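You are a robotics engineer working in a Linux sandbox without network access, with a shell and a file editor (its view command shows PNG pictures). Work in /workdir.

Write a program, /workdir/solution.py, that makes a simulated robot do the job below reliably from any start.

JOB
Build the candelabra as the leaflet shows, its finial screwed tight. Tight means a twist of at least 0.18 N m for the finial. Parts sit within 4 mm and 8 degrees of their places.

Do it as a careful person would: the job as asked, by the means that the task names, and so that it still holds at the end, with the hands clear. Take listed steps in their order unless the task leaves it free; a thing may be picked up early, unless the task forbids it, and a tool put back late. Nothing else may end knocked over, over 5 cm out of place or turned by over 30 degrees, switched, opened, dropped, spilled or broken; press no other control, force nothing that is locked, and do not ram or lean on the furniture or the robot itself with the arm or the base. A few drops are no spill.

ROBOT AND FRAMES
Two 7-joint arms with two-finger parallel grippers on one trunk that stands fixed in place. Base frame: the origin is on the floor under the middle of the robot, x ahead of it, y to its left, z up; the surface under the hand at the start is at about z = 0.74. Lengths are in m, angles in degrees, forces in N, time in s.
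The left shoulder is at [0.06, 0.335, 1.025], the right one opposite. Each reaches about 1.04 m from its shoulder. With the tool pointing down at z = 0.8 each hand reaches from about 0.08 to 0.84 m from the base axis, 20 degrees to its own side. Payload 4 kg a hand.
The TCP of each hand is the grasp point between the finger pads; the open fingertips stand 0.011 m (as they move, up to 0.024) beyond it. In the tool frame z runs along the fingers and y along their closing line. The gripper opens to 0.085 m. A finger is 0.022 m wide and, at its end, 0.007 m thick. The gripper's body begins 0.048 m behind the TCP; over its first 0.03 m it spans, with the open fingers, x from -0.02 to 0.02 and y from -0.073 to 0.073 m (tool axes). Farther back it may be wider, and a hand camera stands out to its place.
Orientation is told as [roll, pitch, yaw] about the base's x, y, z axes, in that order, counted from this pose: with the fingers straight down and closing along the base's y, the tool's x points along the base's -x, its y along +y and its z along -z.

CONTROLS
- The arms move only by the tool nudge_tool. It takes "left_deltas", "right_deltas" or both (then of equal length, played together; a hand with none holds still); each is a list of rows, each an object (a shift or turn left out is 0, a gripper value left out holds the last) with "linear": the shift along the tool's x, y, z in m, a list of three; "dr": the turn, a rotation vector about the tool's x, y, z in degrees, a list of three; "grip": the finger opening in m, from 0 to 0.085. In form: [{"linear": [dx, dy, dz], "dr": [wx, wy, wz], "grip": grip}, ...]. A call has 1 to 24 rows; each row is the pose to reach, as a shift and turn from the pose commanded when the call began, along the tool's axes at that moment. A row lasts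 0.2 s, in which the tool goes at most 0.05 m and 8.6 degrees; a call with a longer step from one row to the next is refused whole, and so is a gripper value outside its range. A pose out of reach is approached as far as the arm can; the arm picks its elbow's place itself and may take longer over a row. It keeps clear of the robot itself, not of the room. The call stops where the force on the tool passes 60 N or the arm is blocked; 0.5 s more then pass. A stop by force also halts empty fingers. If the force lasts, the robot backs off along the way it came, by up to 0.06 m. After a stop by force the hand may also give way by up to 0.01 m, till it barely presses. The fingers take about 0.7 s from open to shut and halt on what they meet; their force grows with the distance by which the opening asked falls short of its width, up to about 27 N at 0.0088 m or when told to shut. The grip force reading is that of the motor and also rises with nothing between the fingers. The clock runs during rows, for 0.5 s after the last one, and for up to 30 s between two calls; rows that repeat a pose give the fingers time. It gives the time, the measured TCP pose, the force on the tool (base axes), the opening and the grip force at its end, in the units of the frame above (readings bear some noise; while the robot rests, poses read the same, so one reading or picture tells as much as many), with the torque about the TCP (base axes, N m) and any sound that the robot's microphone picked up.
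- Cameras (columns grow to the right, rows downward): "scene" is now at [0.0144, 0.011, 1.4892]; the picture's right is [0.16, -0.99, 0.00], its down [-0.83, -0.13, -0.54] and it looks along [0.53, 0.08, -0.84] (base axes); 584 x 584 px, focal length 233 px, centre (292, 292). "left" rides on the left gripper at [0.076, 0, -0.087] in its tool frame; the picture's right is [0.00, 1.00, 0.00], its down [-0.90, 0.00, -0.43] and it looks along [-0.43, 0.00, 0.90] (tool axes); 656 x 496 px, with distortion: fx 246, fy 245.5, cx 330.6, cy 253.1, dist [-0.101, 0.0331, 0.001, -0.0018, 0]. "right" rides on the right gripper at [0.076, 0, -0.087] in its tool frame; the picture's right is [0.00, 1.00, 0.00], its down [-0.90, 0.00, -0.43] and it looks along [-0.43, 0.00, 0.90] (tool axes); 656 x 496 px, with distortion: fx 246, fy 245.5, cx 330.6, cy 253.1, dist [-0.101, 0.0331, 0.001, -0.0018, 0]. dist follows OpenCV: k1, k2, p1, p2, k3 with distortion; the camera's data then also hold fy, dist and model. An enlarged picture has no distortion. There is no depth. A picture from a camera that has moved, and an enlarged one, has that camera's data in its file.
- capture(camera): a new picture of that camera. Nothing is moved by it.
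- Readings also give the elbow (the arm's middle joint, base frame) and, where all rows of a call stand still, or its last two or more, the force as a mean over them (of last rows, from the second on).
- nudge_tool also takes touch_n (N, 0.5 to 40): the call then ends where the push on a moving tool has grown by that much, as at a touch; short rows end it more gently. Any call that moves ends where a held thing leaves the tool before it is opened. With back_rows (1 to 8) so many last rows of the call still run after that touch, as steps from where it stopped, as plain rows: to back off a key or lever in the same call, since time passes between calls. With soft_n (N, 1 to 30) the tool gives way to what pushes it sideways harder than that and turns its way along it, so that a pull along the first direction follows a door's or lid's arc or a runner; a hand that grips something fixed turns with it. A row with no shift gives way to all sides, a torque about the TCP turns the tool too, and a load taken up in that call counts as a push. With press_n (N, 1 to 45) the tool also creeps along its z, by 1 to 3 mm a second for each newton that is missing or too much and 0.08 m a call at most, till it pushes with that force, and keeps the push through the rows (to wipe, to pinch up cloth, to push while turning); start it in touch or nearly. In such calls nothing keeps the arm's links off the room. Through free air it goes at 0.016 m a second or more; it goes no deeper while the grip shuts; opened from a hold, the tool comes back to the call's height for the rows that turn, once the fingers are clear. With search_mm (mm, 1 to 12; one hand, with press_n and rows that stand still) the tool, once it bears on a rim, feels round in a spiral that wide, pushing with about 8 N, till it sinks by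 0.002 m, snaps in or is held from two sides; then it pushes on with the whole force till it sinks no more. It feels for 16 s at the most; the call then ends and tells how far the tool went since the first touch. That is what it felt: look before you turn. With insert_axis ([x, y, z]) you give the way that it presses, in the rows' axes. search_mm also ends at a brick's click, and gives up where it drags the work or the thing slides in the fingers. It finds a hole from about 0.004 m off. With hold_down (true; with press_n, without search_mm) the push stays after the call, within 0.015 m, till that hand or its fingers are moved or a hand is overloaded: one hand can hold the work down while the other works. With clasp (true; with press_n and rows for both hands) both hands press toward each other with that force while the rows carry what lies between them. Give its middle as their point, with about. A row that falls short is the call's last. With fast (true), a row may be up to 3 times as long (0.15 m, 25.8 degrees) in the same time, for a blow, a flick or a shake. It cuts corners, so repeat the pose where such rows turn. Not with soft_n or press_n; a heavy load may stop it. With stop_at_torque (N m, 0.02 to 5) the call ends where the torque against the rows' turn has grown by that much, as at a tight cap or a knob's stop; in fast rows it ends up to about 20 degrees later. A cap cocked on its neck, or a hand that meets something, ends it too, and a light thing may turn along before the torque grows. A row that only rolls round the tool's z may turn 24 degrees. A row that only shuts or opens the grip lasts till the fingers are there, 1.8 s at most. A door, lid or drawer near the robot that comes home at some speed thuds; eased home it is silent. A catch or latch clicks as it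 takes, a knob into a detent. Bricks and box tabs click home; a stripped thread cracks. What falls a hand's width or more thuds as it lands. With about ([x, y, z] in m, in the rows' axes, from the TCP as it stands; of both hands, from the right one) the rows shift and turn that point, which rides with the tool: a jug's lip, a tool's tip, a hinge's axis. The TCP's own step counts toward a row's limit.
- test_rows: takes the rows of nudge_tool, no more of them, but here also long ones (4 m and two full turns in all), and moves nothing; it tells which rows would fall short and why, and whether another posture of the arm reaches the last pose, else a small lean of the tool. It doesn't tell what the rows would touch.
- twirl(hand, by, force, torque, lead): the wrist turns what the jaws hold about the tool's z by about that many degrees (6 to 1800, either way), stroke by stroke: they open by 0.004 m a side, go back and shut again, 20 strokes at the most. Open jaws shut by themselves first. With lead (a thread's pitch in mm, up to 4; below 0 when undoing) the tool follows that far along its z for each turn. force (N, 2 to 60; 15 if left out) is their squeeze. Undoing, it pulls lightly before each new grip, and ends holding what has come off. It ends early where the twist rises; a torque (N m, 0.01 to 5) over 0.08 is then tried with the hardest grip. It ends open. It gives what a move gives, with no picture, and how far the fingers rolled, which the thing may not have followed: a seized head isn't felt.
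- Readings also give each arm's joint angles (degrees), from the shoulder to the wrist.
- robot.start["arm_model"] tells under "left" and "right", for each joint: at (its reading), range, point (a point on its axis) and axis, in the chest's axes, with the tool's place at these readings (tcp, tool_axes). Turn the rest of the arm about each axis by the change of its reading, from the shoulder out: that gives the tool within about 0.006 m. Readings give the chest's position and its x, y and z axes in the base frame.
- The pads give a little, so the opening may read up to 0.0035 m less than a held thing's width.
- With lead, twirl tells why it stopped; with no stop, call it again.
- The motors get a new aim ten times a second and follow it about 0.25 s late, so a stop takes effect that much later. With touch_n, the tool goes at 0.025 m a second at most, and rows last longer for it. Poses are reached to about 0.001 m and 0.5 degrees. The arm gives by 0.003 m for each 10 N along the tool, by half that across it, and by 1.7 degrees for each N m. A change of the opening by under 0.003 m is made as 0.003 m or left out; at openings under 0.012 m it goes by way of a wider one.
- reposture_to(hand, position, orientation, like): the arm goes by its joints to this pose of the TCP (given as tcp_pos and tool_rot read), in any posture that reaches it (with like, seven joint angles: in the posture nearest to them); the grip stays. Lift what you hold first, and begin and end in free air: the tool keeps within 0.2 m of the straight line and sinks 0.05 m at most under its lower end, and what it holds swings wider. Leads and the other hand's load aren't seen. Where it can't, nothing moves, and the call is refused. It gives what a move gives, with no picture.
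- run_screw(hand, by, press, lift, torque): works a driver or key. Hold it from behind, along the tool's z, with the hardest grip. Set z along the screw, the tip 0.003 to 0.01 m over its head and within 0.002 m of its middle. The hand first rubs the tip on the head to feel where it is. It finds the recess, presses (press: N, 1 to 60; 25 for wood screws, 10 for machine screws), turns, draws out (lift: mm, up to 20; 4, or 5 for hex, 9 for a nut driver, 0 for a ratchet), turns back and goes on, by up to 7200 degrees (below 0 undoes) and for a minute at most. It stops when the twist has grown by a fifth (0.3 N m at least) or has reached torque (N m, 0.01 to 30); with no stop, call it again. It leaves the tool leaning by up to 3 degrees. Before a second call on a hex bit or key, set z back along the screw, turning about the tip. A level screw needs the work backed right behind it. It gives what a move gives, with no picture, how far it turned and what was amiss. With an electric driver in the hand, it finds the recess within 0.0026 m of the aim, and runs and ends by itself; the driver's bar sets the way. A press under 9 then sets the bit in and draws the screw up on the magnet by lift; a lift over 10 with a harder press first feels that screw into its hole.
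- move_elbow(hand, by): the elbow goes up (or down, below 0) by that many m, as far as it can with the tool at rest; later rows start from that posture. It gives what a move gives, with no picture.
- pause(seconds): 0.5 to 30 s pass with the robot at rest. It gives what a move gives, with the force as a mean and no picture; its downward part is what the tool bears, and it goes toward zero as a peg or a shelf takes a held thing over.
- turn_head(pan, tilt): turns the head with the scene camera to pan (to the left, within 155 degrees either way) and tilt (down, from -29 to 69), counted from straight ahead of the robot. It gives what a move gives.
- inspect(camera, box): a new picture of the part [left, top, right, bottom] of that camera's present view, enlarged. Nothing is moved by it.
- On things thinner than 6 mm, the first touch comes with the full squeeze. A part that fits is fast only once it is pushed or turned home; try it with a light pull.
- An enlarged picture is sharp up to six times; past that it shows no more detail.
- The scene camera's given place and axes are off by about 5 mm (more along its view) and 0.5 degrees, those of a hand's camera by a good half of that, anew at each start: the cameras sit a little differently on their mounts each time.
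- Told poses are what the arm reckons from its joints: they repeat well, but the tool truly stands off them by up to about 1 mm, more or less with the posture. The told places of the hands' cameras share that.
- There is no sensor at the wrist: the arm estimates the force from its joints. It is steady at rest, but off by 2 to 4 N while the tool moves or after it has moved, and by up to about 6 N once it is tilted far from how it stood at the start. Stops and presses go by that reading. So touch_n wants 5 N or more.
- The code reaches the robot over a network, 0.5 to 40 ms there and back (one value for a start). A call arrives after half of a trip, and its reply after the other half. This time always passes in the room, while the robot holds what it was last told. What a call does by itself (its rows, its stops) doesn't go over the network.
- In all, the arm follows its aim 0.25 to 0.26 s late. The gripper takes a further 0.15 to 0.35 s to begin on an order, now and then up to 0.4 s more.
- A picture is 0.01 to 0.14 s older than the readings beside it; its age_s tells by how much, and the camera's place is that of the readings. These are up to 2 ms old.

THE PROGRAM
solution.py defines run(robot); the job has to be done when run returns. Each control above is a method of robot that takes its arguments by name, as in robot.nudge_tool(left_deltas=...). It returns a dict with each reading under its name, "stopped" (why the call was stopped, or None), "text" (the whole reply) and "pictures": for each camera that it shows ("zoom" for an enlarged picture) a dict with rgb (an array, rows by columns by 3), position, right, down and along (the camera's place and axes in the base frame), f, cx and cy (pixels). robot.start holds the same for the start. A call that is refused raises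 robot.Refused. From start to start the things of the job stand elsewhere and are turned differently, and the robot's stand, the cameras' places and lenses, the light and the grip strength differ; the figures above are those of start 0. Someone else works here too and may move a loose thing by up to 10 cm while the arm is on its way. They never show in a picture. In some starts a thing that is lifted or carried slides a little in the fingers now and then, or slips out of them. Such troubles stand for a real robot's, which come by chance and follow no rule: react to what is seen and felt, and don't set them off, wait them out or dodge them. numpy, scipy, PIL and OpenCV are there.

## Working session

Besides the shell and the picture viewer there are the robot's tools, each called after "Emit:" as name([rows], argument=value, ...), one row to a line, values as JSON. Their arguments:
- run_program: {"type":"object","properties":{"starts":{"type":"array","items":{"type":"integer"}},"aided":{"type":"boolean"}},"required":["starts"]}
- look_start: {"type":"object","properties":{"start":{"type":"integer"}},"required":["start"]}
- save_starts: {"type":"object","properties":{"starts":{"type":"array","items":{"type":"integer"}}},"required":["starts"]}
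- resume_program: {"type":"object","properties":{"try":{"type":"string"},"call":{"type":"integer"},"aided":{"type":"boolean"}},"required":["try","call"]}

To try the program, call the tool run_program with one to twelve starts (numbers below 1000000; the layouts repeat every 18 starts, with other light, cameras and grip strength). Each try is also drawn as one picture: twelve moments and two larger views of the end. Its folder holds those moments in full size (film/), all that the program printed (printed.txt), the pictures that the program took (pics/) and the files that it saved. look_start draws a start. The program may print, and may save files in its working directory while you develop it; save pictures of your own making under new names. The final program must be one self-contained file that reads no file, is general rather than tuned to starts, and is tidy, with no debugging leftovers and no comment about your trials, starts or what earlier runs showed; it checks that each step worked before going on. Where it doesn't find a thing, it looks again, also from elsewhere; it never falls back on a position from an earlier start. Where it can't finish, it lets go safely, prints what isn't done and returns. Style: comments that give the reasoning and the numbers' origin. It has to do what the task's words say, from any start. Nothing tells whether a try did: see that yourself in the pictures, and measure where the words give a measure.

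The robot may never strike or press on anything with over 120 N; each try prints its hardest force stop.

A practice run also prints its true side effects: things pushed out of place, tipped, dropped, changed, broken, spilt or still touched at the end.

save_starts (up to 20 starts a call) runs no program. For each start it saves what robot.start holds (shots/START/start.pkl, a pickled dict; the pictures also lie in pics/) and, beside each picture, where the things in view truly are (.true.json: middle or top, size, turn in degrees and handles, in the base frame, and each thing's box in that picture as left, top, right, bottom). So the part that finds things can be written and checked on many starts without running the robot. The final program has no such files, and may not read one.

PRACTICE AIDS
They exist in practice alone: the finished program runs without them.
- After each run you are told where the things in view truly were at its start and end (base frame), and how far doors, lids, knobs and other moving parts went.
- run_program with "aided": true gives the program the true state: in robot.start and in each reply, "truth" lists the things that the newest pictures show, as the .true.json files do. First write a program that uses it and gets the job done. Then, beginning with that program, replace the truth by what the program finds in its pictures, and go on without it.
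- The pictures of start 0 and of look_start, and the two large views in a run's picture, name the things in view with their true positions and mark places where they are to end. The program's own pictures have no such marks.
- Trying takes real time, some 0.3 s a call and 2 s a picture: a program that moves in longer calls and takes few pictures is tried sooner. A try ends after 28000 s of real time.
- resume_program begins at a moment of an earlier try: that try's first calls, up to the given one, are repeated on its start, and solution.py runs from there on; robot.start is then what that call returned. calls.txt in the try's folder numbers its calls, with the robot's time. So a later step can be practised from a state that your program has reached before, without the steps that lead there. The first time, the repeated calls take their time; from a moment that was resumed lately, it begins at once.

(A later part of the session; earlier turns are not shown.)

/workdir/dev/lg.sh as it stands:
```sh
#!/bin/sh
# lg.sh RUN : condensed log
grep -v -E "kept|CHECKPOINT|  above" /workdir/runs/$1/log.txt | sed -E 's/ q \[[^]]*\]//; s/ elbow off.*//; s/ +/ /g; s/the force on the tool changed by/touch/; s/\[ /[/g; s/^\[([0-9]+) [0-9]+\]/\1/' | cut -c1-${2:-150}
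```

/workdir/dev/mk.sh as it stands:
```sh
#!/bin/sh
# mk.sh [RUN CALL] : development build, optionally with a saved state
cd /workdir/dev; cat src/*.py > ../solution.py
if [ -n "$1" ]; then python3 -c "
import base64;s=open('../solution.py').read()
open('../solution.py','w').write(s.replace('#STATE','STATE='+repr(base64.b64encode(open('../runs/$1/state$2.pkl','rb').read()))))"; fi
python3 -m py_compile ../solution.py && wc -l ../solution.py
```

```bash
cd /workdir; cat dev/src/80_job.py dev/src/95_dev.py
```

```text
# ---------------------------------------------------------------- the job

class Job(Bench):

    def __init__(self, robot):
        super().__init__(robot)
        self.tight = False  # whether the finial has been screwed down

    # -------- choosing what to do

    def reach(self, point):
        """The level distance of a point from the nearer shoulder."""
        return min(np.hypot(*(point[:2] - hand.shoulder[:2])) for hand in self.hands)

    def hub_turn(self):
        """The hub's heading at which the arms will be in easy reach and over nothing else."""
        around = cKDTree(Room([t for t in self.things if t.shape not in (FOOT, BALL, HUB, FINIAL, RACK)]).points[:, :2])

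        def cost(yaw):
            cups = self.foot.T[:3, 3] + 0.112 * np.array([along(yaw + 90 * k) for k in range(4)])
            return max(0, max(map(self.reach, cups)) - 0.6) + 0.5 * max(0, 0.08 - around.query(cups[:, :2])[0].min())

        return min(range(0, 90, 5), key=cost)

    def seats(self, thing):
        """The goals at which a part can be built in: each free place, at each turn that suits it."""
        goals = []
        for place in (p for p in self.places if p.shape is thing.shape and not p.part):
            T = pose(place.T[:3, 3], rot(Z, self.hub_turn())) if thing.shape is HUB else place.T
            spins = {ARM: (0,), HUB: range(0, 360, 90)}.get(thing.shape, ROUND)
            # Far candles first: later the arm would have to reach over the near ones.
            nearness = 3 * (1 - self.reach(T[:3, 3])) * (thing.shape is CANDLE)
            goals += [(T @ turn(Z, spin), place, nearness) for spin in spins]
        return goals

    def free_room(self, thing):
        """A function that tells how far a point (x, y) is from other things and from the table's edge."""
        tree = cKDTree(Room(self.others(thing)).points[:, :2])
        return lambda xy: min(tree.query(xy)[0], cv2.pointPolygonTest(self.table, tuple(xy), True))

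    def spots(self, thing, standing):
        """Goals on free stretches of the table that are in easy reach: upright, or lying as it does now."""
        shape, room, rated = thing.shape, self.free_room(thing), []
        size = 0.02 if shape is CANDLE and standing else shape.radius
        for xy in itertools.product(np.arange(0.25, 0.72, 0.04), np.arange(-0.45, 0.46, 0.04)):
            free, reach = room(xy) - size, [np.hypot(*(xy - hand.shoulder[:2])) for hand in self.hands]
            if free > 0.02 and np.hypot(*(xy - self.foot.middle[:2])) > 0.16 + size:
                # Best is where either hand could take it again.
                rated.append((8 * max(0.06 - free, 0) + 3 * max(max(reach) - 0.66, 0) * (shape is not ARM)
                              + 3 * max(abs(min(reach) - 0.5) - 0.1, 0) + np.hypot(*(xy - thing.middle[:2])), xy))
        chosen = []
        for cost, xy in sorted(rated):
            if len(chosen) < 12 and all(np.hypot(*np.subtract(xy, other)) > 0.07 for _, other in chosen):
                chosen.append((cost, xy))
        up = shape.upright if standing else thing.T[2, :3]
        return [(resting(shape, up, yaw, xy), None, cost) for cost, xy in chosen for yaw in ROUND]

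    def twirl_strain(self, hand, axis):
        """How awkward it is for a hand to stand over the rod, from the finial's seat to well above it."""
        return hand.strain(np.array([hand.compose(np.r_[axis[:2], TABLE + h], -Z, 0) for h in (0.175, 0.215)])).max()

    def stands(self, foot):
        """Goals for the foot from which the finial can be twirled, the nearest the cheapest."""
        room, goals = self.free_room(foot), []
        for distance, direction in itertools.product(np.arange(0.015, 0.2, 0.01), ROUND):
            T = shifted(foot.T, distance * along(direction))
            strain = min(self.twirl_strain(hand, T[:3, 3]) for hand in self.hands)
            if strain < 0.7 and room(T[:2, 3]) > 0.08:
                goals.append((T, None, strain + 10 * distance + 3 * (distance > 0.046)))
        return sorted(goals, key=lambda goal: goal[2])[:40]

    def first_plan(self, thing, goals):
        """The best plan that the robot itself thinks it can follow."""
        room = Room(self.others(thing))
        for plan in itertools.islice(plans(self.hands, thing, goals, self.others(thing)), 12):
            hand, lift = plan.hand, plan.lift(plan.pick)
            if hand.held is thing:
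                there, start = [], hand.tool
            elif there := Room(self.things).route(hand, hand.tool, backed(plan.pick, HOVER), plan.opening):
                there, start = [*there[1:], plan.pick, lift[0]], lift[1]
            else:
                continue
            load = box_round(apply(inverse(plan.grip.tool), thing.shape.cloud))
            carry = room.route(hand, start, plan.over(plan.put), plan.grip.width, load)
            if carry:
                self.make_room(hand)
                if hand.can_follow([*there, *carry, plan.put]):
                    return plan
            if not carry: log("  no carry", hand.side)
        return None

    def plan_in(self, thing):
        return self.first_plan(thing, self.stands(thing) if thing.shape is FOOT else self.seats(thing))

    def plan_aside(self, thing):
        """Stand a part up on a free spot, or else lay it where it can be stood up."""
        return self.first_plan(thing, self.spots(thing, True)) or self.first_plan(thing, self.spots(thing, False))

    def plan_any(self, thing):
        return self.plan_in(thing) or self.plan_aside(thing)

    def overhung(self):
        """A loose part that couldn't be taken any more once the arms are in."""
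        arms = [Thing(ARM, p.T) for p in self.places if p.shape is ARM and not p.part]
        for thing in self.loose():
            if thing.shape is not ARM and np.hypot(*(thing.middle - self.foot.middle)[:2]) < 0.22:
                if not next(plans(self.hands, thing, self.spots(thing, True), self.others(thing) + arms), None):
                    return thing
        return None

    def choices(self, shape):
        """The things that might be taken next toward a part of this shape, and how each is to be planned for."""
        if shape is FOOT:
            parts = [self.foot]
        else:
            # The parts nearest to the foot go first, before the candelabra spreads over them.
            parts = sorted(self.loose(shape), key=lambda t: np.linalg.norm(t.middle - self.foot.middle))
        if shape is ARM and len(parts) == 4 and (thing := self.overhung()):
            yield thing, self.plan_aside
        for thing in parts:
            yield thing, self.plan_in if shape is FOOT else self.plan_any
        for part in parts:  # they are hemmed in
            neighbours = [t for t in self.near(part, 0.07 + shape.radius) if t in self.loose()]
            for thing in sorted(neighbours, key=lambda t: np.linalg.norm(t.middle - part.middle)):
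                yield thing, self.plan_aside

    # -------- taking and setting down

    def take(self, plan, planner):
        """Look at a thing from just above, take it and lift it. Returns the plan that was followed."""
        thing, looked = plan.thing, False
        for _ in range(5):
            hand, hover = plan.hand, backed(plan.pick, HOVER)
            log("plan", thing.shape.name, hand.side, "tilt", round(angle(plan.pick[:3, 2], -Z)), round(angle(plan.put[:3, 2], -Z)), "roll", round(hand.roll(plan.pick)), round(hand.roll(plan.put)), "open", round(plan.opening, 3), round(plan.release, 3), "cost", round(plan.cost, 2), "to", np.round(plan.goal[:3, 3], 3), bool(plan.place), "rise", round(plan.rise[2], 3))
            distance, degrees = apart(hand.tool, hover)
            if looked and distance < 0.035 and degrees < 32:
                break
            self.travel(hand, hover, plan.opening)
            if not self.close_look(hand, thing):
                self.gone.append(Thing(thing.shape, thing.T))
                raise Trouble(f"the {thing.shape.name} isn't where it was")
            plan, looked = planner(thing), True
            if plan is None:
                raise Trouble(f"the {thing.shape.name} can't be taken as it lies")
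        else:
            raise Trouble(f"no grip on the {thing.shape.name} bears a closer look")
        hand.move([hover, backed(plan.pick, 0.05)], 0.025, plan.opening)
        hand.move([plan.pick], 0.005, touch_n=8)
        hand.set_fingers(0)
        log("  gripped", hand.opening, posture_text(hand))
        if not hand.grips(plan.grip.width):
            hand.set_fingers(plan.opening)
            raise Trouble(f"the fingers didn't close on the {thing.shape.name}")
        hand.held, hand.grip, hand.hold = thing, plan.grip, inverse(plan.grip.tool)
        thing.setbacks = 0
        up, back = plan.lift(hand.tool)
        hand.move([up], 0.008)
        hand.move([back], 0.02)
        return plan

    def lower(self, hand, goal, entry):
        """Bring the held part down onto a goal until it touches, slowly at the mouth and at the seat."""
        put, up = goal @ inverse(hand.hold), goal[:3, 2] if entry else Z
        hand.move([shifted(put, up * (entry + 0.02)), shifted(put, up * (entry + 4 * MM))], 0.015)
        log("  above", np.round((hand.tool[:3, 3] - put[:3, 3]) * 1e3, 1))
        # The arm stops 0.25 s late and is 3.3 N/mm stiff: at 1 mm a row it adds 4 N to the 6 N of the touch.
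        mouth = np.arange(entry + 2.5 * MM, max(entry - 5 * MM, 3 * MM), -1.5 * MM)
        shaft = np.arange(entry - 8 * MM, 4 * MM, -4 * MM)
        heights = np.r_[mouth, shaft, np.arange(3 * MM, -2.1 * MM, -1 * MM)]
        stopped = hand.play([shifted(put, up * h) for h in heights], touch_n=6)
        log("  lowered", np.round((hand.tool[:3, 3] - put[:3, 3]) * 1e3, 1), stopped and stopped[30:62], hand.readings[hand.side + "_wrist_force"], posture_text(hand))
        self.check_hold(hand)

    @staticmethod
    def check_hold(hand):
        if not hand.grips(hand.grip.width):
            raise Trouble(f"the {hand.held.shape.name} has slipped in the fingers")

    @staticmethod
    def let_go(hand, opening):
        """Open the fingers and draw them back; the part stays where it was held."""
        hand.held = None
        hand.set_fingers(opening)
        hand.move([backed(hand.tool, 0.03), backed(hand.tool, HOVER)], 0.02)

    @staticmethod
    def nearest_turn(thing, goal):
        """A round part fits at any turn about its axis: keep the one it has."""
        if thing.shape is ARM:
            return goal
        return pose(goal[:3, 3], swing(thing.T[:3, 2], goal[:3, 2]) @ thing.T[:3, :3])

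    def deliver(self, plan):
        """Carry the held part to its goal, and aim by one picture that shows them both."""
        hand, thing, place = plan.hand, plan.thing, plan.place
        self.travel(hand, plan.over(plan.put))
        target = place.base.part.cloud if place else apply(plan.goal, thing.shape.cloud)
        view = hand.look(np.r_[thing.cloud, target])
        seen = self.in_hand(hand, view)
        distance, degrees = apart(inverse(hand.hold), plan.grip.tool)
        if distance > 5 * MM or degrees > 6 or (place and not present_grip(hand).fine):
            log("  SLID", round(distance * 1e3, 1), round(degrees, 1))
            return  # it has slid too far for this plan's clearances
        if place is None:
            keep(view, [(thing.shape, thing.T)], "down_" + thing.shape.name)
            self.set_down(plan, seen)
        elif seen:
            self.measure(view, place.base.part)
            self.insert(plan)
        else:
            thing.setbacks += 2

    def set_down(self, plan, seen):
        """If the part wasn't seen in the fingers, it may hang lower, and the table is felt for from higher up."""
        hand, thing = plan.hand, plan.thing
        goal = self.nearest_turn(thing, plan.goal)
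        self.lower(hand, goal, 0 if seen else 0.02)
        if seen and (thing.T - goal)[2, 3] > 4 * MM:
            raise Trouble(f"something is in the way where the {thing.shape.name} was to be set down")
        self.let_go(hand, plan.release)
        if thing is self.foot:
            thing.T = pose(np.r_[thing.T[:2, 3], TABLE])
            self.measure(hand.look(thing.cloud), thing)

    # -------- building in

    def measure(self, view, base, turns=None):
        """Fit a built part, and carry the rest of the candelabra along. A hub is tried at `turns`, if given."""
        others = skins([t for t in self.built if t is not base] + [hand.held for hand in self.hands if hand.held])
        # Foot and hub stand level at known heights; an arm hangs in its socket with some play.
        sigma = spread((3, 3, 0.3), 1) if base.shape is ARM else spread((3, 3, 0.01), (0.01, 0.01, 3 if turns else 0.01))
        T, quality = max((fit_pose(base.shape, [view], base.T @ turn(Z, degrees), sigma, others=others, tries=10, enough=0.5)
                          for degrees in turns or (0,)), key=lambda f: f[1])
        log("  base", base.shape.name, np.round((T - base.T)[:3, 3] * 1e3, 1), round(apart(T, base.T)[1], 1), "at", np.round(T[:3, 3], 4), "q", round(quality, 2))
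        keep(view, [(base.shape, T)] + [(h.held.shape, h.held.T) for h in self.hands if h.held], "over_" + base.shape.name, others)
        if quality < 0.3:
            raise Trouble(f"the {base.shape.name} isn't where it was")
        if base.shape is ARM:
            move, riders = T @ inverse(base.T), [p.part for p in self.places[1:] if p.part and p.base.part is base]
        else:
            move, riders = pose((T - base.T)[:3, 3] * (1, 1, 0)), self.built
        for thing in riders:
            thing.T = move @ thing.T
        base.T = T

    def insert(self, plan):
        """Lower the held part into its place, and ease it in if it catches. If that fails, lift it out again."""
        hand, thing, place = plan.hand, plan.thing, plan.place
        goal = self.nearest_turn(thing, place.T)
        up = goal[:3, 2]
        # The finial comes to rest on the start of the thread, 7.5 mm above its seat.
        home = 2.5 * MM + (7.5 * MM if thing.shape is FINIAL else 0)

        def height():
            self.check_hold(hand)
            return (thing.T - goal)[2, 3]

        self.lower(hand, goal, place.entry)
        for radius in (0, 1.5 * MM, 2.5 * MM):
            before = height()
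            if before < home:
                break
            # Rocking about its axis frees a peg that has wedged; circling finds a hole from its rim.
            circling = radius * (before > place.entry - 6 * MM)
            swings = [shifted(turn(up, 2 * np.sin(k * np.pi / 3), thing.T[:3, 3]) @ hand.tool, circling * along(30 * k))
                      for k in range(1, 13 if circling else 6)]
            hand.press(swings + [hand.tool] * 2, -up, 6)
            log("  ROCKED", radius, np.round((thing.T - goal)[:3, 3] * 1e3, 1))
            if home < height() < place.entry - 6 * MM:
                # 9 N is about half of what tips the candelabra when it bears on a cup.
                hand.press([hand.tool] * int(np.clip(height() / MM, 6, 24)), -up, 9)
                log("  PRESSED", np.round((thing.T - goal)[:3, 3] * 1e3, 1))
        if height() > home or np.hypot(*(thing.T - goal)[:2, 3]) > 4 * MM:
            thing.setbacks += 1
            log("  SETBACK")
            hand.move([shifted(hand.tool, up * (place.entry + 0.015 - height()))], 0.008)
            return
        place.part = thing
        if thing.shape is FINIAL:
            return self.screw(hand)
        self.let_go(hand, plan.release)
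        if not self.examine([hand.look(cube(thing.middle, 0.7 * thing.shape.radius))], place):
            raise Trouble(f"the {thing.shape.name} doesn't sit in its place")

    def screw(self, hand):
        """Twirl the finial down its six turns, until the twist is well over the 0.18 N m asked for."""
        hub, finial = self.places[2].part, self.places[3]
        hand.held, stopped = None, None
        for _ in range(6):
            reply = hand.call("twirl", hand=hand.side, by=1800, force=20, torque=0.3, lead=1.25)
            log("TWIRL", reply.get("fingers rolled"), reply["stopped"], np.round(hand.tool[:3, 3], 4))
            if stopped := reply["stopped"]:
                break
        self.let_go(hand, 0.044)
        view = hand.look(cube(finial.part.middle, 0.045))
        self.measure(view, hub, sorted(range(-40, 41, 10), key=abs))  # the finial may have dragged it round
        self.tight = self.examine([view], finial) and "torque" in (stopped or "")
        if not self.tight:
            raise Trouble("the finial isn't tight")

    def screw_again(self):
        """Bring the open fingers down round a finial that stands on the rod, and screw on."""
        finial = self.places[3].part
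        hand = min(self.hands, key=lambda hand: self.twirl_strain(hand, finial.middle))
        self.travel(hand, hand.compose(finial.middle + HOVER * Z, -Z, 0), 0.044)
        self.measure(hand.look(cube(finial.middle, 0.045)), self.places[2].part)
        grip = hand.compose(np.r_[self.foot.middle[:2], finial.T[2, 3] + 0.043], -Z, 0)
        hand.move([backed(grip, 0.04), grip], 0.005, touch_n=8)
        self.screw(hand)

    def examine(self, views, place):
        """See whether a place holds its part, and record that. A part that is there but askew counts as loose."""
        shape = place.shape
        thing = place.part or Thing(shape, place.T)
        others = skins([t for t in self.built if t is not thing])
        goal, spin = self.nearest_turn(thing, place.T), 15 if shape in (BALL, FINIAL, HUB) else 2
        T, quality = fit_pose(shape, views, goal, spread(1.5, (2, 2, spin)), others=others, tries=8, enough=shape.good)
        if quality < 0.7 * shape.good:
            for height in place.entry * np.array([0.5, 1]):
                perched = fit_pose(shape, views, shifted(goal, Z * height), spread(4, (8, 8, spin)), others=others,
                                   tries=10, enough=shape.good)
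                T, quality = max((T, quality + 0.1), perched, key=lambda f: f[1])[0], max(quality, perched[1] - 0.1)
        off = apply(T, shape.centre) - apply(goal, shape.centre)
        log("  seated", shape.name, np.round(off * 1e3, 1), round(angle(T[:3, 2], goal[:3, 2]), 1), "q", round(quality, 2))
        keep(views[0], [(shape, T)], "seated_" + shape.name, others)
        there, upright = quality > 0.55 * shape.good, angle(T[:3, 2], goal[:3, 2]) < 7
        seated = there and upright and np.linalg.norm(off) < 3.5 * MM
        threaded = there and upright and shape is FINIAL and np.hypot(*off[:2]) < 3 * MM and off[2] < place.entry
        thing.T = goal if seated and shape is not ARM else T
        place.part = thing if seated or threaded else None
        self.things = self.others(thing) + [thing] * bool(there)
        return seated

    def audit(self):
        """Look down on the candelabra from two sides, and bring the record of what is built up to date."""
        middle = self.foot.T[:3, 3] + 0.14 * Z
        hand, views = min(self.hands, key=lambda hand: self.twirl_strain(hand, middle)), []
        for roll in (-50, 50):
            self.travel(hand, self.viewpoint(hand, middle, 0.3, roll, (0.15, 0)), FULL)
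            views.append(hand.look(cube(middle + 0.03 * Z, (0.11, 0.11, 0.08))))
        hub = self.places[2].part
        self.measure(views[0], self.foot)
        if hub:
            self.measure(views[0], hub, (0,) if self.loose(ARM)[3:] == [] else range(-40, 41, 10))
        for place in self.places[1 + 2 * bool(hub):]:  # a hub at its height stands on the ball
            if place.base.part is None:
                self.things, place.part = self.others(place.part), None
            elif place.part or place.shape in self.missing():
                self.examine(views, place)

    # -------- the course of the work

    def prepare(self):
        self.survey()
        self.sweep()
        if FOOT in self.missing():
            raise Trouble("the foot isn't to be found")
        self.places[0].part = self.foot or self.loose(FOOT)[0]
        feet = [self.calibrate(hand) for hand in self.hands[::-1]]
        self.head_error = (np.mean(feet, axis=0) - self.foot.T[:3, 3]) * (1, 1, 0)
        for thing in self.things:
            thing.T = shifted(thing.T, self.head_error)
        self.foot.T = pose(np.mean(feet, axis=0))
        self.table = self.table + self.head_error[:2].astype(np.float32)

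    def wanted(self):
        """The shape that has to be handled next, if any."""
        if len(self.built) == 1 and min(self.twirl_strain(hand, self.foot.middle) for hand in self.hands) > 0.9:
            return FOOT
        return next((p.shape for p in self.places if not p.part), None)

    def advance(self):
        """Take one part one stage further."""
        shape = self.wanted()
        if hand := self.holder:
            thing = hand.held
            plan = (thing.shape is shape and thing.setbacks < 3 and self.plan_in(thing)) or self.plan_aside(thing)
            if not plan:
                raise Trouble(f"the {thing.shape.name} can't be put anywhere")
            return self.deliver(plan)
        if self.places[3].part and not self.tight:
            return self.screw_again()
        for thing, planner in self.choices(shape):
            if plan := planner(thing):
                return self.deliver(self.take(plan, planner))
        raise Trouble(f"no {shape.name} can be taken" if self.loose(shape) else f"no {shape.name} is to be found")

    def recover(self):
        """Bring the hands clear, and find out anew where everything is."""
        for hand in self.hands:
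            if hand.held and hand.opening < 0.5 * hand.grip.width:
                hand.held = None
                hand.set_fingers(0.03)
            room = Room(self.others(hand.held))
            if hand.held:
                hand.move([shifted(hand.tool, room.rise(hand.held))], 0.008)
            if room.clearance(hand, hand.tool, hand.opening) < 0.02:
                hand.move([backed(hand.tool, 0.05)], 0.01)
            hand.untangle()
        unseen = self.survey()
        if (hand := self.holder) and (plan := self.plan_aside(hand.held)):
            self.deliver(plan)
        if not self.holder:
            self.audit()
            self.sweep([thing.middle for thing in unseen])

    def build(self):
        self.prepare()
        best = idle = 0
        troubled = False
        while idle < 9:
            if not troubled and not self.holder: checkpoint(self)
            try:
                if troubled:
                    self.recover()
                troubled = False
                if self.wanted():
                    self.advance()
                else:
                    self.audit()
                    if not self.wanted():
                        break
            except Trouble as trouble:
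                log("TROUBLE", trouble)
                troubled = True
            best, idle = (len(self.built), 0) if len(self.built) > best else (best, idle + 1)
        for hand in self.hands:
            self.travel(hand, hand.park)
        print("built", len(self.built))


def run(robot):
    Job(robot).build()


import time, pickle, traceback
LOG = open("log.txt", "w")
KEPT = [0]
CLOCK = [None]
def log(*a):
    print(f"[{CLOCK[0].hands[0].readings['time'] if CLOCK[0] else 0:.0f} {time.process_time():.0f}]", *a, file=LOG, flush=True)
def keep(view, items, name, others=None):
    if name == "before": return
    KEPT[0] += 1
    im = view.rgb[:, :, ::-1]; im = np.clip(im * max(1, 110 / im.mean()), 0, 255).astype("u1").copy()
    for shape, T in items:
        C = inverse(view.T) @ T
        i, n, o = contour(shape, C, None if others is None else apply(inverse(view.T), others)); s = apply(C, shape.points[i]); k = view.shows(s)
        for p, oo in zip(view.project(s)[k], o[k]): cv2.circle(im, (int(p[0] * 8), int(p[1] * 8)), 6, (0, 255, 0) if oo else (255, 255, 0), -1, cv2.LINE_AA, 3)
    cv2.imwrite(f"k{KEPT[0]:03d}_{name}.jpg", im)
    d = dict(view.__dict__); d.pop("level"); d["rgb"] = view.rgb.astype("f2")
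    pickle.dump((d, [(s.name, T) for s, T in items], [(t.shape.name, t.T) for t in CLOCK[0].things]), open(f"k{KEPT[0]:03d}_{name}.pkl", "wb"))
    log("    kept", KEPT[0], name)
def posture_text(hand):
    T = hand.tool
    return f"q {hand.readings[hand.side + '_joint angles']} roll {hand.roll(T):.0f} elbow off {np.round(hand.readings[hand.side + '_elbow'] - hand.links(T[:3, 3], T[:3, 2])[1], 2)}"
_init = Bench.__init__
def _hooked(self, robot):
    _init(self, robot); CLOCK[0] = self
Bench.__init__ = _hooked
class Counter:
    def __init__(s, r): s.r, s.n, s.start, s.Refused = r, 0, r.start, r.Refused
    def __getattr__(s, name):
        def f(**k):
            s.n += 1
            return getattr(s.r, name)(**k)
        return f
def checkpoint(job):
    n = job.robot.n
    st = dict(things=[(t.shape.name, t.T) for t in job.things], places=[job.things.index(p.part) if p.part else None for p in job.places],
              table=job.table, head=job.head_error, corr=[h.correction for h in job.hands], readings={k: v for k, v in job.hands[0].readings.items() if k.startswith(("left", "right", "time"))}, n=n)
    pickle.dump(st, open(f"state{n}.pkl", "wb")); log("CHECKPOINT", n)
STATE = None
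#STATE
if STATE:
    def _prepare(job):
        import base64
        st = pickle.loads(base64.b64decode(STATE)); S = {s.name: s for s in KIT}
        job.things = [Thing(S[n], T) for n, T in st["things"]]
        for p, i in zip(job.places, st["places"]): p.part = None if i is None else job.things[i]
        if job.places[2].part:
            job.foot.T = pose(np.r_[job.foot.T[:2, 3], TABLE]); H = job.places[2].part; H.T = pose(np.r_[H.T[:2, 3], .85], rot(Z, heading(H.T[:3, 0])))
        job.tight = bool(job.places[3].part)
        job.table, job.head_error = st["table"], st["head"]
        for h, c in zip(job.hands, st["corr"]): h.correction = c
    Job.prepare = _prepare
_run = run
def run(robot):
    robot = Counter(robot)
    if STATE:
        import base64
        st = pickle.loads(base64.b64decode(STATE)); robot.start = st["readings"]; robot.n = st["n"]
    try: _run(robot)
    except Exception:
        log(traceback.format_exc()); print(traceback.format_exc()[-400:])
```

```bash
cd /workdir; dev/mk.sh
```

```text
1876 ../solution.py
```

Emit:
run_program(starts=[1,2,3,4])

```text
start 1: the program ran to its end; ended at 591 s after 301 calls; force stops 0; side effects: none; picture: runs/016_start1/film.png
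truly, at the start (base frame, m): candelabra foot middle [0.572, 0.077, 0.814], turned 13.0 degrees; crystal ball middle [0.345, 0.174, 0.765], turned -180.0 degrees; arm hub middle [0.481, 0.26, 0.753], turned 87.0 degrees; candle arm middle [0.301, -0.204, 0.768], turned 135.0 degrees; drip dish middle [0.331, 0.246, 0.749], turned 180.0 degrees; taper candle middle [0.495, 0.421, 0.81], turned -76.0 degrees; candle arm middle [0.481, -0.225, 0.756], turned -43.0 degrees; drip dish middle [0.343, 0.361, 0.749], turned -66.0 degrees; taper candle middle [0.551, 0.434, 0.81], turned -76.0 degrees; candle arm middle [0.389, -0.04, 0.768], turned -172.0 degrees; drip dish middle [0.6, 0.589, 0.749], turned -139.0 degrees; taper candle middle [0.607, 0.448, 0.81], turned -76.0 degrees; candle arm middle [0.449, 0.085, 0.768], turned 98.0 degrees; drip dish middle [0.73, 0.215, 0.749], turned -85.0 degrees; taper candle middle [0.664, 0.462, 0.81], turned -76.0 degrees; finial middle [0.715, 0.067, 0.753], turned -78.0 degrees
truly, at the end (base frame, m): candelabra foot middle [0.572, 0.076, 0.814], turned 13.0 degrees; crystal ball middle [0.572, 0.076, 0.825], turned 180.0 degrees; arm hub middle [0.573, 0.076, 0.863], turned 119.0 degrees; candle arm middle [0.635, 0.111, 0.885], turned 29.0 degrees; drip dish middle [0.331, 0.246, 0.749], turned 180.0 degrees; taper candle middle [0.495, 0.421, 0.81], turned -76.0 degrees; candle arm middle [0.532, -0.362, 0.768], turned 75.0 degrees; drip dish middle [0.343, 0.361, 0.749], turned -66.0 degrees; taper candle middle [0.551, 0.434, 0.81], turned -76.0 degrees; candle arm middle [0.511, 0.041, 0.885], turned -151.0 degrees; drip dish middle [0.6, 0.589, 0.749], turned -139.0 degrees; taper candle middle [0.607, 0.448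, 0.81], turned -76.0 degrees; candle arm middle [0.537, 0.139, 0.885], turned 119.0 degrees; drip dish middle [0.73, 0.215, 0.749], turned -85.0 degrees; taper candle middle [0.664, 0.462, 0.81], turned -76.0 degrees; finial middle [0.572, 0.076, 0.906], turned 7.0 degrees
built 7

start 2: the program ran to its end; ended at 290 s after 398 calls; force stops 0; side effects: none; picture: runs/016_start2/film.png
truly, at the start (base frame, m): candelabra foot middle [0.518, -0.009, 0.814], turned 17.0 degrees; crystal ball middle [0.592, 0.165, 0.765], turned 147.0 degrees; arm hub middle [0.841, -0.104, 0.753], turned -170.0 degrees; candle arm middle [0.499, -0.326, 0.778], turned -99.0 degrees; drip dish middle [0.466, 0.15, 0.749], turned -13.0 degrees; taper candle middle [0.487, 0.305, 0.81], turned -88.0 degrees; candle arm middle [0.561, -0.336, 0.778], turned -99.0 degrees; drip dish middle [0.739, 0.391, 0.749], turned 88.0 degrees; taper candle middle [0.545, 0.307, 0.81], turned -88.0 degrees; candle arm middle [0.662, -0.404, 0.774], turned 73.0 degrees; drip dish middle [0.732, 0.021, 0.749], turned -12.0 degrees; taper candle middle [0.603, 0.31, 0.81], turned -88.0 degrees; candle arm middle [0.624, -0.155, 0.768], turned 7.0 degrees; drip dish middle [0.858, 0.115, 0.749], turned -174.0 degrees; taper candle middle [0.661, 0.312, 0.81], turned -88.0 degrees; finial middle [0.66, -0.08, 0.753], turned 91.0 degrees
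truly, at the end (base frame, m): candelabra foot middle [0.518, -0.009, 0.814], turned 17.0 degrees; crystal ball middle [0.518, -0.009, 0.825], turned 120.0 degrees; arm hub middle [0.519, -0.009, 0.863], turned 140.0 degrees; candle arm middle [0.499, -0.326, 0.778], turned -99.0 degrees; drip dish middle [0.466, 0.15, 0.749], turned -13.0 degrees; taper candle middle [0.487, 0.305, 0.81], turned -88.0 degrees; candle arm middle [0.561, -0.336, 0.778], turned -99.0 degrees; drip dish middle [0.739, 0.391, 0.749], turned 88.0 degrees; taper candle middle [0.545, 0.307, 0.81], turned -88.0 degrees; candle arm middle [0.662, -0.404, 0.774], turned 73.0 degrees; drip dish middle [0.732, 0.021, 0.749], turned -12.0 degrees; taper candle middle [0.603, 0.31, 0.81], turned -88.0 degrees; candle arm middle [0.624, -0.155, 0.768], turned 7.0 degrees; drip dish middle [0.858, 0.115, 0.749], turned -174.0 degrees; taper candle middle [0.661, 0.312, 0.81], turned -88.0 degrees; finial middle [0.611, 0.191, 0.77], turned -75.0 degrees
built 3

start 3: the program ran to its end; ended at 153 s after 90 calls; force stops 0; side effects: none; picture: runs/016_start3/film.png
truly, at the start (base frame, m): candelabra foot middle [0.452, 0.0, 0.814], turned -90.0 degrees; crystal ball middle [0.447, 0.234, 0.765], turned 168.0 degrees; arm hub middle [0.447, 0.131, 0.753], turned -59.0 degrees; candle arm middle [0.273, -0.189, 0.768], turned -104.0 degrees; drip dish middle [0.423, 0.491, 0.749], turned -106.0 degrees; taper candle middle [0.443, 0.328, 0.81], turned -84.0 degrees; candle arm middle [0.588, -0.278, 0.768], turned -110.0 degrees; drip dish middle [0.633, 0.053, 0.749], turned -119.0 degrees; taper candle middle [0.501, 0.334, 0.81], turned -84.0 degrees; candle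 arm middle [0.289, -0.017, 0.768], turned -16.0 degrees; drip dish middle [0.618, 0.454, 0.749], turned 165.0 degrees; taper candle middle [0.559, 0.34, 0.81], turned -84.0 degrees; candle arm middle [0.612, -0.025, 0.768], turned -177.0 degrees; drip dish middle [0.582, 0.247, 0.749], turned 86.0 degrees; taper candle middle [0.616, 0.345, 0.81], turned -84.0 degrees; finial middle [0.359, 0.225, 0.753], turned 131.0 degrees
truly, at the end (base frame, m): candelabra foot middle [0.452, 0.0, 0.814], turned -90.0 degrees; crystal ball middle [0.452, 0.001, 0.825], turned -150.0 degrees; arm hub middle [0.452, 0.0, 0.863], turned -45.0 degrees; candle arm middle [0.273, -0.189, 0.768], turned -104.0 degrees; drip dish middle [0.423, 0.491, 0.749], turned -106.0 degrees; taper candle middle [0.443, 0.328, 0.81], turned -84.0 degrees; candle arm middle [0.588, -0.278, 0.768], turned -110.0 degrees; drip dish middle [0.633, 0.053, 0.749], turned -119.0 degrees; taper candle middle [0.501, 0.334, 0.81], turned -84.0 degrees; candle arm middle [0.289, -0.017, 0.768], turned -16.0 degrees; drip dish middle [0.618, 0.454, 0.749], turned 165.0 degrees; taper candle middle [0.559, 0.34, 0.81], turned -84.0 degrees; candle arm middle [0.612, -0.025, 0.768], turned -177.0 degrees; drip dish middle [0.582, 0.247, 0.749], turned 86.0 degrees; taper candle middle [0.616, 0.345, 0.81], turned -84.0 degrees; finial middle [0.409, 0.19, 0.77], turned 150.0 degrees
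74, in run
    try: _run(robot)
         ~~~~^^^^^^^
  File "solution.py", line 1814, in run
    Job(robot).build()
    ~~~~~~~~~~~~~~~~^^
  File "solution.py", line 1809, in build
    self.travel(hand, hand.park)
    ~~~~~~~~~~~^^^^^^^^^^^^^^^^^
  File "solution.py", line 1197, in travel
    raise Trouble(f"no free way for the {hand.side} hand")
<run_path>.Trouble: no free way for the right hand

start 4: the program ran to its end; ended at 310 s after 155 calls; force stops 0; side effects: none; picture: runs/016_start4/film.png
truly, at the start (base frame, m): candelabra foot middle [0.697, -0.01, 0.814], turned 1.0 degrees; crystal ball middle [0.412, 0.12, 0.765], turned -84.0 degrees; arm hub middle [0.527, -0.163, 0.753], turned 88.0 degrees; candle arm middle [0.515, -0.103, 0.753], turned 158.0 degrees; drip dish middle [0.495, 0.415, 0.749], turned -144.0 degrees; taper candle middle [0.328, 0.251, 0.81], turned -72.0 degrees; candle arm middle [0.354, -0.142, 0.768], turned -85.0 degrees; drip dish middle [0.547, 0.057, 0.749], turned 137.0 degrees; taper candle middle [0.383, 0.268, 0.81], turned -72.0 degrees; candle arm middle [0.623, -0.418, 0.768], turned 69.0 degrees; drip dish middle [0.756, 0.184, 0.749], turned -36.0 degrees; taper candle middle [0.438, 0.286, 0.81], turned -72.0 degrees; candle arm middle [0.362, -0.007, 0.753], turned -20.0 degrees; drip dish middle [0.618, 0.241, 0.749], turned -59.0 degrees; taper candle middle [0.493, 0.304, 0.81], turned -72.0 degrees; finial middle [0.604, 0.394, 0.753], turned -138.0 degrees
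truly, at the end (base frame, m): candelabra foot middle [0.697, -0.01, 0.814], turned 1.0 degrees; crystal ball middle [0.412, 0.12, 0.765], turned -84.0 degrees; arm hub middle [0.527, -0.163, 0.753], turned 88.0 degrees; candle arm middle [0.491, -0.449, 0.768], turned 150.0 degrees; drip dish middle [0.495, 0.415, 0.749], turned -144.0 degrees; taper candle middle [0.328, 0.251, 0.81], turned -72.0 degrees; candle arm middle [0.354, -0.142, 0.768], turned -85.0 degrees; drip dish middle [0.531, 0.111, 0.749], turned 140.0 degrees; taper candle middle [0.383, 0.268, 0.81], turned -72.0 degrees; candle arm middle [0.623, -0.418, 0.768], turned 69.0 degrees; drip dish middle [0.756, 0.184, 0.749], turned -36.0 degrees; taper candle middle [0.438, 0.286, 0.81], turned -72.0 degrees; candle arm middle [0.362, -0.007, 0.753], turned -20.0 degrees; drip dish middle [0.618, 0.241, 0.749], turned -59.0 degrees; taper candle middle [0.493, 0.304, 0.81], turned -72.0 degrees; finial middle [0.604, 0.394, 0.753], turned -138.0 degrees
built 1
```

```bash
cd /workdir; dev/lg.sh 016_start3 170 | tail -n +14 | grep -v "no carry" | head -70
```

```text
67 plan ball left tilt 30 30 roll -4 42 open 0.067 0.067 cost 1.11 to [0.452 -0. 0.8 ] True rise 0.008
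73 locate ball [4.2 0.9 0.2] at [0.4485 0.2338 0.7652] tilt 0.3 q 0.6 merit 0.33
73 plan ball left tilt 30 30 roll 2 42 open 0.067 0.067 cost 0.87 to [0.452 -0. 0.8 ] True rise 0.008
80 gripped 0.0481 roll 2
85 in hand ball [-0.8 0.4 0.7] 0.4 q 0.66
85 base foot [0.5 1. -0. ] 0.0 at [4.527e-01 6.000e-04 7.400e-01] q 0.75
93 lowered [-0.2 -0.3 -0. ] None [1.3, -1.9, 3.3] roll 42
96 seated ball [-0.1 -0.3 -0.1] 0.2 q 0.81
96 plan hub left tilt 0 0 roll 47 64 open 0.078 0.078 cost 0.52 to [0.453 0.001 0.85 ] True rise 0.008
99 locate hub [2.3 0.2 -0.2] at [0.4477 0.1308 0.7527] tilt 0.1 q 0.68 merit 0.54
99 plan hub left tilt 0 0 roll 45 63 open 0.078 0.078 cost 0.48 to [0.453 0.001 0.85 ] True rise 0.008
105 gripped 0.0591 roll 45
110 in hand hub [-0.3 0.3 0.5] 0.4 q 0.64
110 base foot [-0.2 -1.3 -0. ] 0.0 at [4.525e-01 -7.000e-04 7.400e-01] q 0.66
115 lowered [-0.1 -0.2 -0.6] None [-0.4, 1.3, 1.1] roll 63
118 seated hub [-0.4 0.4 -1.8] 0.4 q 0.7
122 plan finial right tilt 33 57 roll 108 51 open 0.044 0.044 cost 2.51 to [0.41 0.19 0.74] False rise 0.008
131 locate finial [0.8 -1.1 -0.1] at [0.3595 0.2248 0.7521] tilt 88.4 q 0.68 merit 0.57
131 plan finial right tilt 31 57 roll 106 52 open 0.044 0.044 cost 1.9 to [0.41 0.19 0.74] False rise 0.008
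137 gripped 0.026 roll 106
142 in hand finial [0.5 -0.5 -0.4] 0.8 q 0.79
145 lowered [-0. 0.2 -0.2] None [0.2, -1.4, 0.6] roll 51
147 miss [60.7 -35.8 -45. ] 0.0 roll 51
147 TROUBLE the right hand didn't arrive: it fell short
148 miss [36.6 -21.2 -27.1] 0.0 roll 51
148 TROUBLE the right hand didn't arrive: it fell short
148 miss [36.4 -21.3 -26.8] 0.0 roll 51
148 TROUBLE the right hand didn't arrive: it fell short
149 miss [36.4 -21.3 -26.9] 0.0 roll 51
149 TROUBLE the right hand didn't arrive: it fell short
150 miss [36.4 -21.3 -26.9] 0.0 roll 51
150 TROUBLE the right hand didn't arrive: it fell short
151 miss [36.4 -21.3 -26.9] 0.0 roll 51
151 TROUBLE the right hand didn't arrive: it fell short
151 miss [36.4 -21.3 -26.9] 0.0 roll 51
151 TROUBLE the right hand didn't arrive: it fell short
152 miss [36.4 -21.3 -26.9] 0.0 roll 51
152 TROUBLE the right hand didn't arrive: it fell short
153 miss [36.4 -21.3 -26.9] 0.0 roll 51
153 TROUBLE the right hand didn't arrive: it fell short
153 Traceback (most recent call last):
 File "solution.py", line 1874, in run
 try: _run(robot)
 ~~~~^^^^^^^
 File "solution.py", line 1814, in run
 Job(robot).build()
 ~~~~~~~~~~~~~~~~^^
 File "solution.py", line 1809, in build
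 self.travel(hand, hand.park)
 ~~~~~~~~~~~^^^^^^^^^^^^^^^^^
 File "solution.py", line 1197, in travel
 raise Trouble(f"no free way for the {hand.side} hand")
<run_path>.Trouble: no free way for the right hand
```

```bash
cd /workdir; dev/lg.sh 016_start2 170 | tail -n +14 | grep -v "no carry"| grep -v found | uniq | head -90
```

```text
65 locate ball [-1.4 -2.3 -0.2] at [0.5911 0.164 0.7649] tilt 0.2 q 0.5 merit 0.3
65 plan ball left tilt 30 30 roll 125 110 open 0.067 0.067 cost 0.89 to [0.518 -0.009 0.8 ] True rise 0.008
72 gripped 0.0479 roll 125
77 in hand ball [-0.4 0.6 0.6] 0.6 q 0.78
77 base foot [-0.2 -0.5 -0. ] 0.0 at [0.5175 -0.0091 0.74 ] q 0.62
85 lowered [0.1 0.3 4.4] touch [1.7, 0.7, -2.8] roll 110
87 ROCKED 0 [0.2 -0.1 0.1]
90 correcting [-0.6 0.2 -3.3] 0.1
90 seated ball [0.5 0.1 -0.3] 0.1 q 0.64
95 plan hub right tilt 30 30 roll -49 -124 open 0.078 0.078 cost 1.44 to [0.517 -0.009 0.85 ] True rise 0.008
99 locate hub [-4.1 2.9 0.1] at [0.8397 -0.103 0.7533] tilt 0.2 q 0.61 merit 0.48
99 plan hub right tilt 30 30 roll -49 -124 open 0.078 0.078 cost 0.99 to [0.517 -0.009 0.85 ] True rise 0.008
105 gripped 0.0591 roll -50
111 in hand hub [-1.2 -0.2 1. ] 0.4 q 0.75
111 base foot [-0.5 0.8 -0. ] 0.0 at [0.517 -0.0083 0.74 ] q 0.81
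116 lowered [0.6 0.1 -0.1] : the force on the tool changed [-0.5, -0.7, 2.4] roll -123
119 seated hub [0.8 0.1 -0.3] 0.4 q 0.73
119 plan finial right tilt 32 57 roll -79 113 open 0.044 0.044 cost 2.78 to [0.61 0.19 0.74] False rise 0.008
123 locate finial [-2.2 2.4 0.4] at [0.659 -0.0793 0.7524] tilt 89.8 q 0.65 merit 0.37
123 plan finial right tilt 33 57 roll -77 112 open 0.044 0.044 cost 2.58 to [0.61 0.19 0.74] False rise 0.008
129 gripped 0.026 roll -77
137 in hand finial [0.1 -0.9 -0.7] 0.3 q 0.85
140 lowered [0.1 0.2 -0.6] None [-1.0, -1.9, 3.1] roll 113
151 why left 12 (row 12: joint 1 at its end ; short by 0.062 m and 4.0 degrees; another posture of the ar
151 why left 13 (row 12: joint 1 at its end ; short by 0.035 m and 3.0 degrees; another posture of the ar
151 why left 12 (row 12: joint 1 at its end ; short by 0.063 m and 5.0 degrees; another posture of the ar
151 why left 12 (row 12: joint 1 at its end ; short by 0.062 m and 6.0 degrees; another posture of the ar
151 why left 13 (row 12: joint 1 at its end ; short by 0.035 m and 0.0 degrees; another posture of the ar
151 why left 12 (row 12: joint 1 at its end ; short by 0.06 m and 3.0 degrees; another posture of the arm
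151 why left 13 (row 12: joint 1 at its end ; short by 0.046 m and 0.0 degrees; another posture of the ar
151 why left 15 (row 14: joint 1 at its end ; short by 0.045 m and 3.0 degrees; another posture of the ar
151 why left 12 (row 12: joint 1 at its end ; short by 0.065 m and 8.0 degrees; another posture of the ar
151 why left 12 (row 12: joint 1 at its end ; short by 0.064 m and 6.0 degrees; another posture of the ar
151 why left 12 (row 12: joint 1 at its end ; short by 0.063 m and 8.0 degrees; another posture of the ar
151 why left 15 (row 14: joint 1 at its end ; short by 0.033 m and 5.0 degrees; another posture of the ar
151 plan finial left tilt 0 0 roll -5 -5 open 0.044 0.044 cost 0.66 to [0.61 0.19 0.74] False rise 0.008
157 locate finial [0.4 -0.2 -0.1] at [0.6105 0.19 0.7694] tilt 0.3 q 0.68 merit 0.54
157 why left 6 (row 6: joint 1 at its end ; short by 0.064 m and 2.0 degrees; another posture of the arm
157 why left 6 (row 6: joint 1 at its end ; short by 0.064 m and 5.0 degrees; another posture of the arm
157 why left 6 (row 6: joint 1 at its end ; short by 0.064 m and 3.0 degrees; another posture of the arm
157 why left 6 (row 5: joint 1 at its end ; short by 0.031 m and 0.0 degrees; another posture of the arm
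157 why left 7 (row 6: joint 1 at its end ; short by 0.036 m and 3.0 degrees; another posture of the arm
157 why left 6 (row 6: joint 1 at its end ; short by 0.066 m and 5.0 degrees; another posture of the arm
157 why left 6 (row 6: joint 1 at its end ; short by 0.067 m and 7.0 degrees; another posture of the arm
157 why left 6 (row 6: joint 1 at its end ; short by 0.062 m and 5.0 degrees; another posture of the arm
157 why left 6 (row 6: joint 1 at its end ; short by 0.062 m and 0.0 degrees; another posture of the arm
157 why left 7 (row 7: joint 1 at its end ; short by 0.066 m and 3.0 degrees; another posture of the arm
157 why left 7 (row 6: joint 1 at its end ; short by 0.049 m and 1.0 degrees; another posture of the arm
157 why left 7 (row 6: joint 1 at its end ; short by 0.055 m and 4.0 degrees; another posture of the arm
157 plan finial left tilt 0 0 roll -6 -5 open 0.044 0.044 cost 0.35 to [0.61 0.19 0.74] False rise 0.008
164 gripped 0.0255 roll -6
166 in hand finial [-1. 0.5 0.3] 0.4 q 0.81
169 lowered [0.1 0.4 -0.9] None [-0.1, 1.1, -1.5] roll -6
171 why left 6 (row 6: joint 1 at its end ; short by 0.064 m and 2.0 degrees; another posture of the arm
171 why left 6 (row 6: joint 1 at its end ; short by 0.061 m and 5.0 degrees; another posture of the arm
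171 why left 6 (row 6: joint 1 at its end ; short by 0.064 m and 3.0 degrees; another posture of the arm
171 why left 6 (row 5: joint 1 at its end ; short by 0.031 m and 0.0 degrees; another posture of the arm
171 why left 7 (row 6: joint 1 at its end ; short by 0.036 m and 3.0 degrees; another posture of the arm
171 why left 6 (row 6: joint 1 at its end ; short by 0.066 m and 5.0 degrees; another posture of the arm
171 why left 6 (row 6: joint 1 at its end ; short by 0.066 m and 7.0 degrees; another posture of the arm
171 why left 6 (row 6: joint 1 at its end ; short by 0.062 m and 6.0 degrees; another posture of the arm
171 why left 6 (row 6: joint 1 at its end ; short by 0.062 m and 1.0 degrees; another posture of the arm
171 why left 7 (row 7: joint 1 at its end ; short by 0.066 m and 3.0 degrees; another posture of the arm
171 why left 7 (row 6: joint 1 at its end ; short by 0.048 m and 0.0 degrees; another posture of the arm
171 why left 7 (row 6: joint 1 at its end ; short by 0.055 m and 3.0 degrees; another posture of the arm
171 plan finial left tilt 0 0 roll -5 -5 open 0.044 0.044 cost 0.35 to [0.61 0.19 0.74] False rise 0.008
173 locate finial [0.2 -0.2 -0.1] at [0.6103 0.1902 0.7691] tilt 0.2 q 0.67 merit 0.54
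173 why left 6 (row 6: joint 1 at its end ; short by 0.062 m and 2.0 degrees; another posture of the arm
173 why left 6 (row 6: joint 1 at its end ; short by 0.063 m and 5.0 degrees; another posture of the arm
173 why left 6 (row 6: joint 1 at its end ; short by 0.064 m and 3.0 degrees; another posture of the arm
173 why left 6 (row 5: joint 1 at its end ; short by 0.031 m and 0.0 degrees; another posture of the arm
173 why left 7 (row 6: joint 1 at its end ; short by 0.037 m and 3.0 degrees; another posture of the arm
173 why left 6 (row 6: joint 1 at its end ; short by 0.066 m and 5.0 degrees; another posture of the arm
173 why left 6 (row 6: joint 1 at its end ; short by 0.066 m and 7.0 degrees; another posture of the arm
173 why left 6 (row 6: joint 1 at its end ; short by 0.062 m and 5.0 degrees; another posture of the arm
173 why left 6 (row 6: joint 1 at its end ; short by 0.062 m and 1.0 degrees; another posture of the arm
173 why left 7 (row 7: joint 1 at its end ; short by 0.066 m and 3.0 degrees; another posture of the arm
173 why left 7 (row 6: joint 1 at its end ; short by 0.048 m and 1.0 degrees; another posture of the arm
173 why left 7 (row 6: joint 1 at its end ; short by 0.056 m and 2.0 degrees; another posture of the arm
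173 plan finial left tilt 0 0 roll -5 -5 open 0.044 0.044 cost 0.36 to [0.61 0.19 0.74] False rise 0.008
179 gripped 0.0255 roll -5
182 in hand finial [1. 0.6 0.4] 0.2 q 0.81
185 lowered [0. 0.5 -0.8] None [0.5, 0.9, 0.4] roll -5
187 why left 6 (row 6: joint 1 at its end ; short by 0.063 m and 2.0 degrees; another posture of the arm
187 why left 6 (row 6: joint 1 at its end ; short by 0.064 m and 5.0 degrees; another posture of the arm
187 why left 6 (row 6: joint 1 at its end ; short by 0.063 m and 3.0 degrees; another posture of the arm
187 why left 6 (row 5: joint 1 at its end ; short by 0.027 m and 0.0 degrees; another posture of the arm
187 why left 7 (row 6: joint 1 at its end ; short by 0.035 m and 3.0 degrees; another posture of the arm
187 why left 6 (row 6: joint 1 at its end ; short by 0.063 m and 5.0 degrees; another posture of the arm
187 why left 6 (row 6: joint 1 at its end ; short by 0.065 m and 7.0 degrees; another posture of the arm
```

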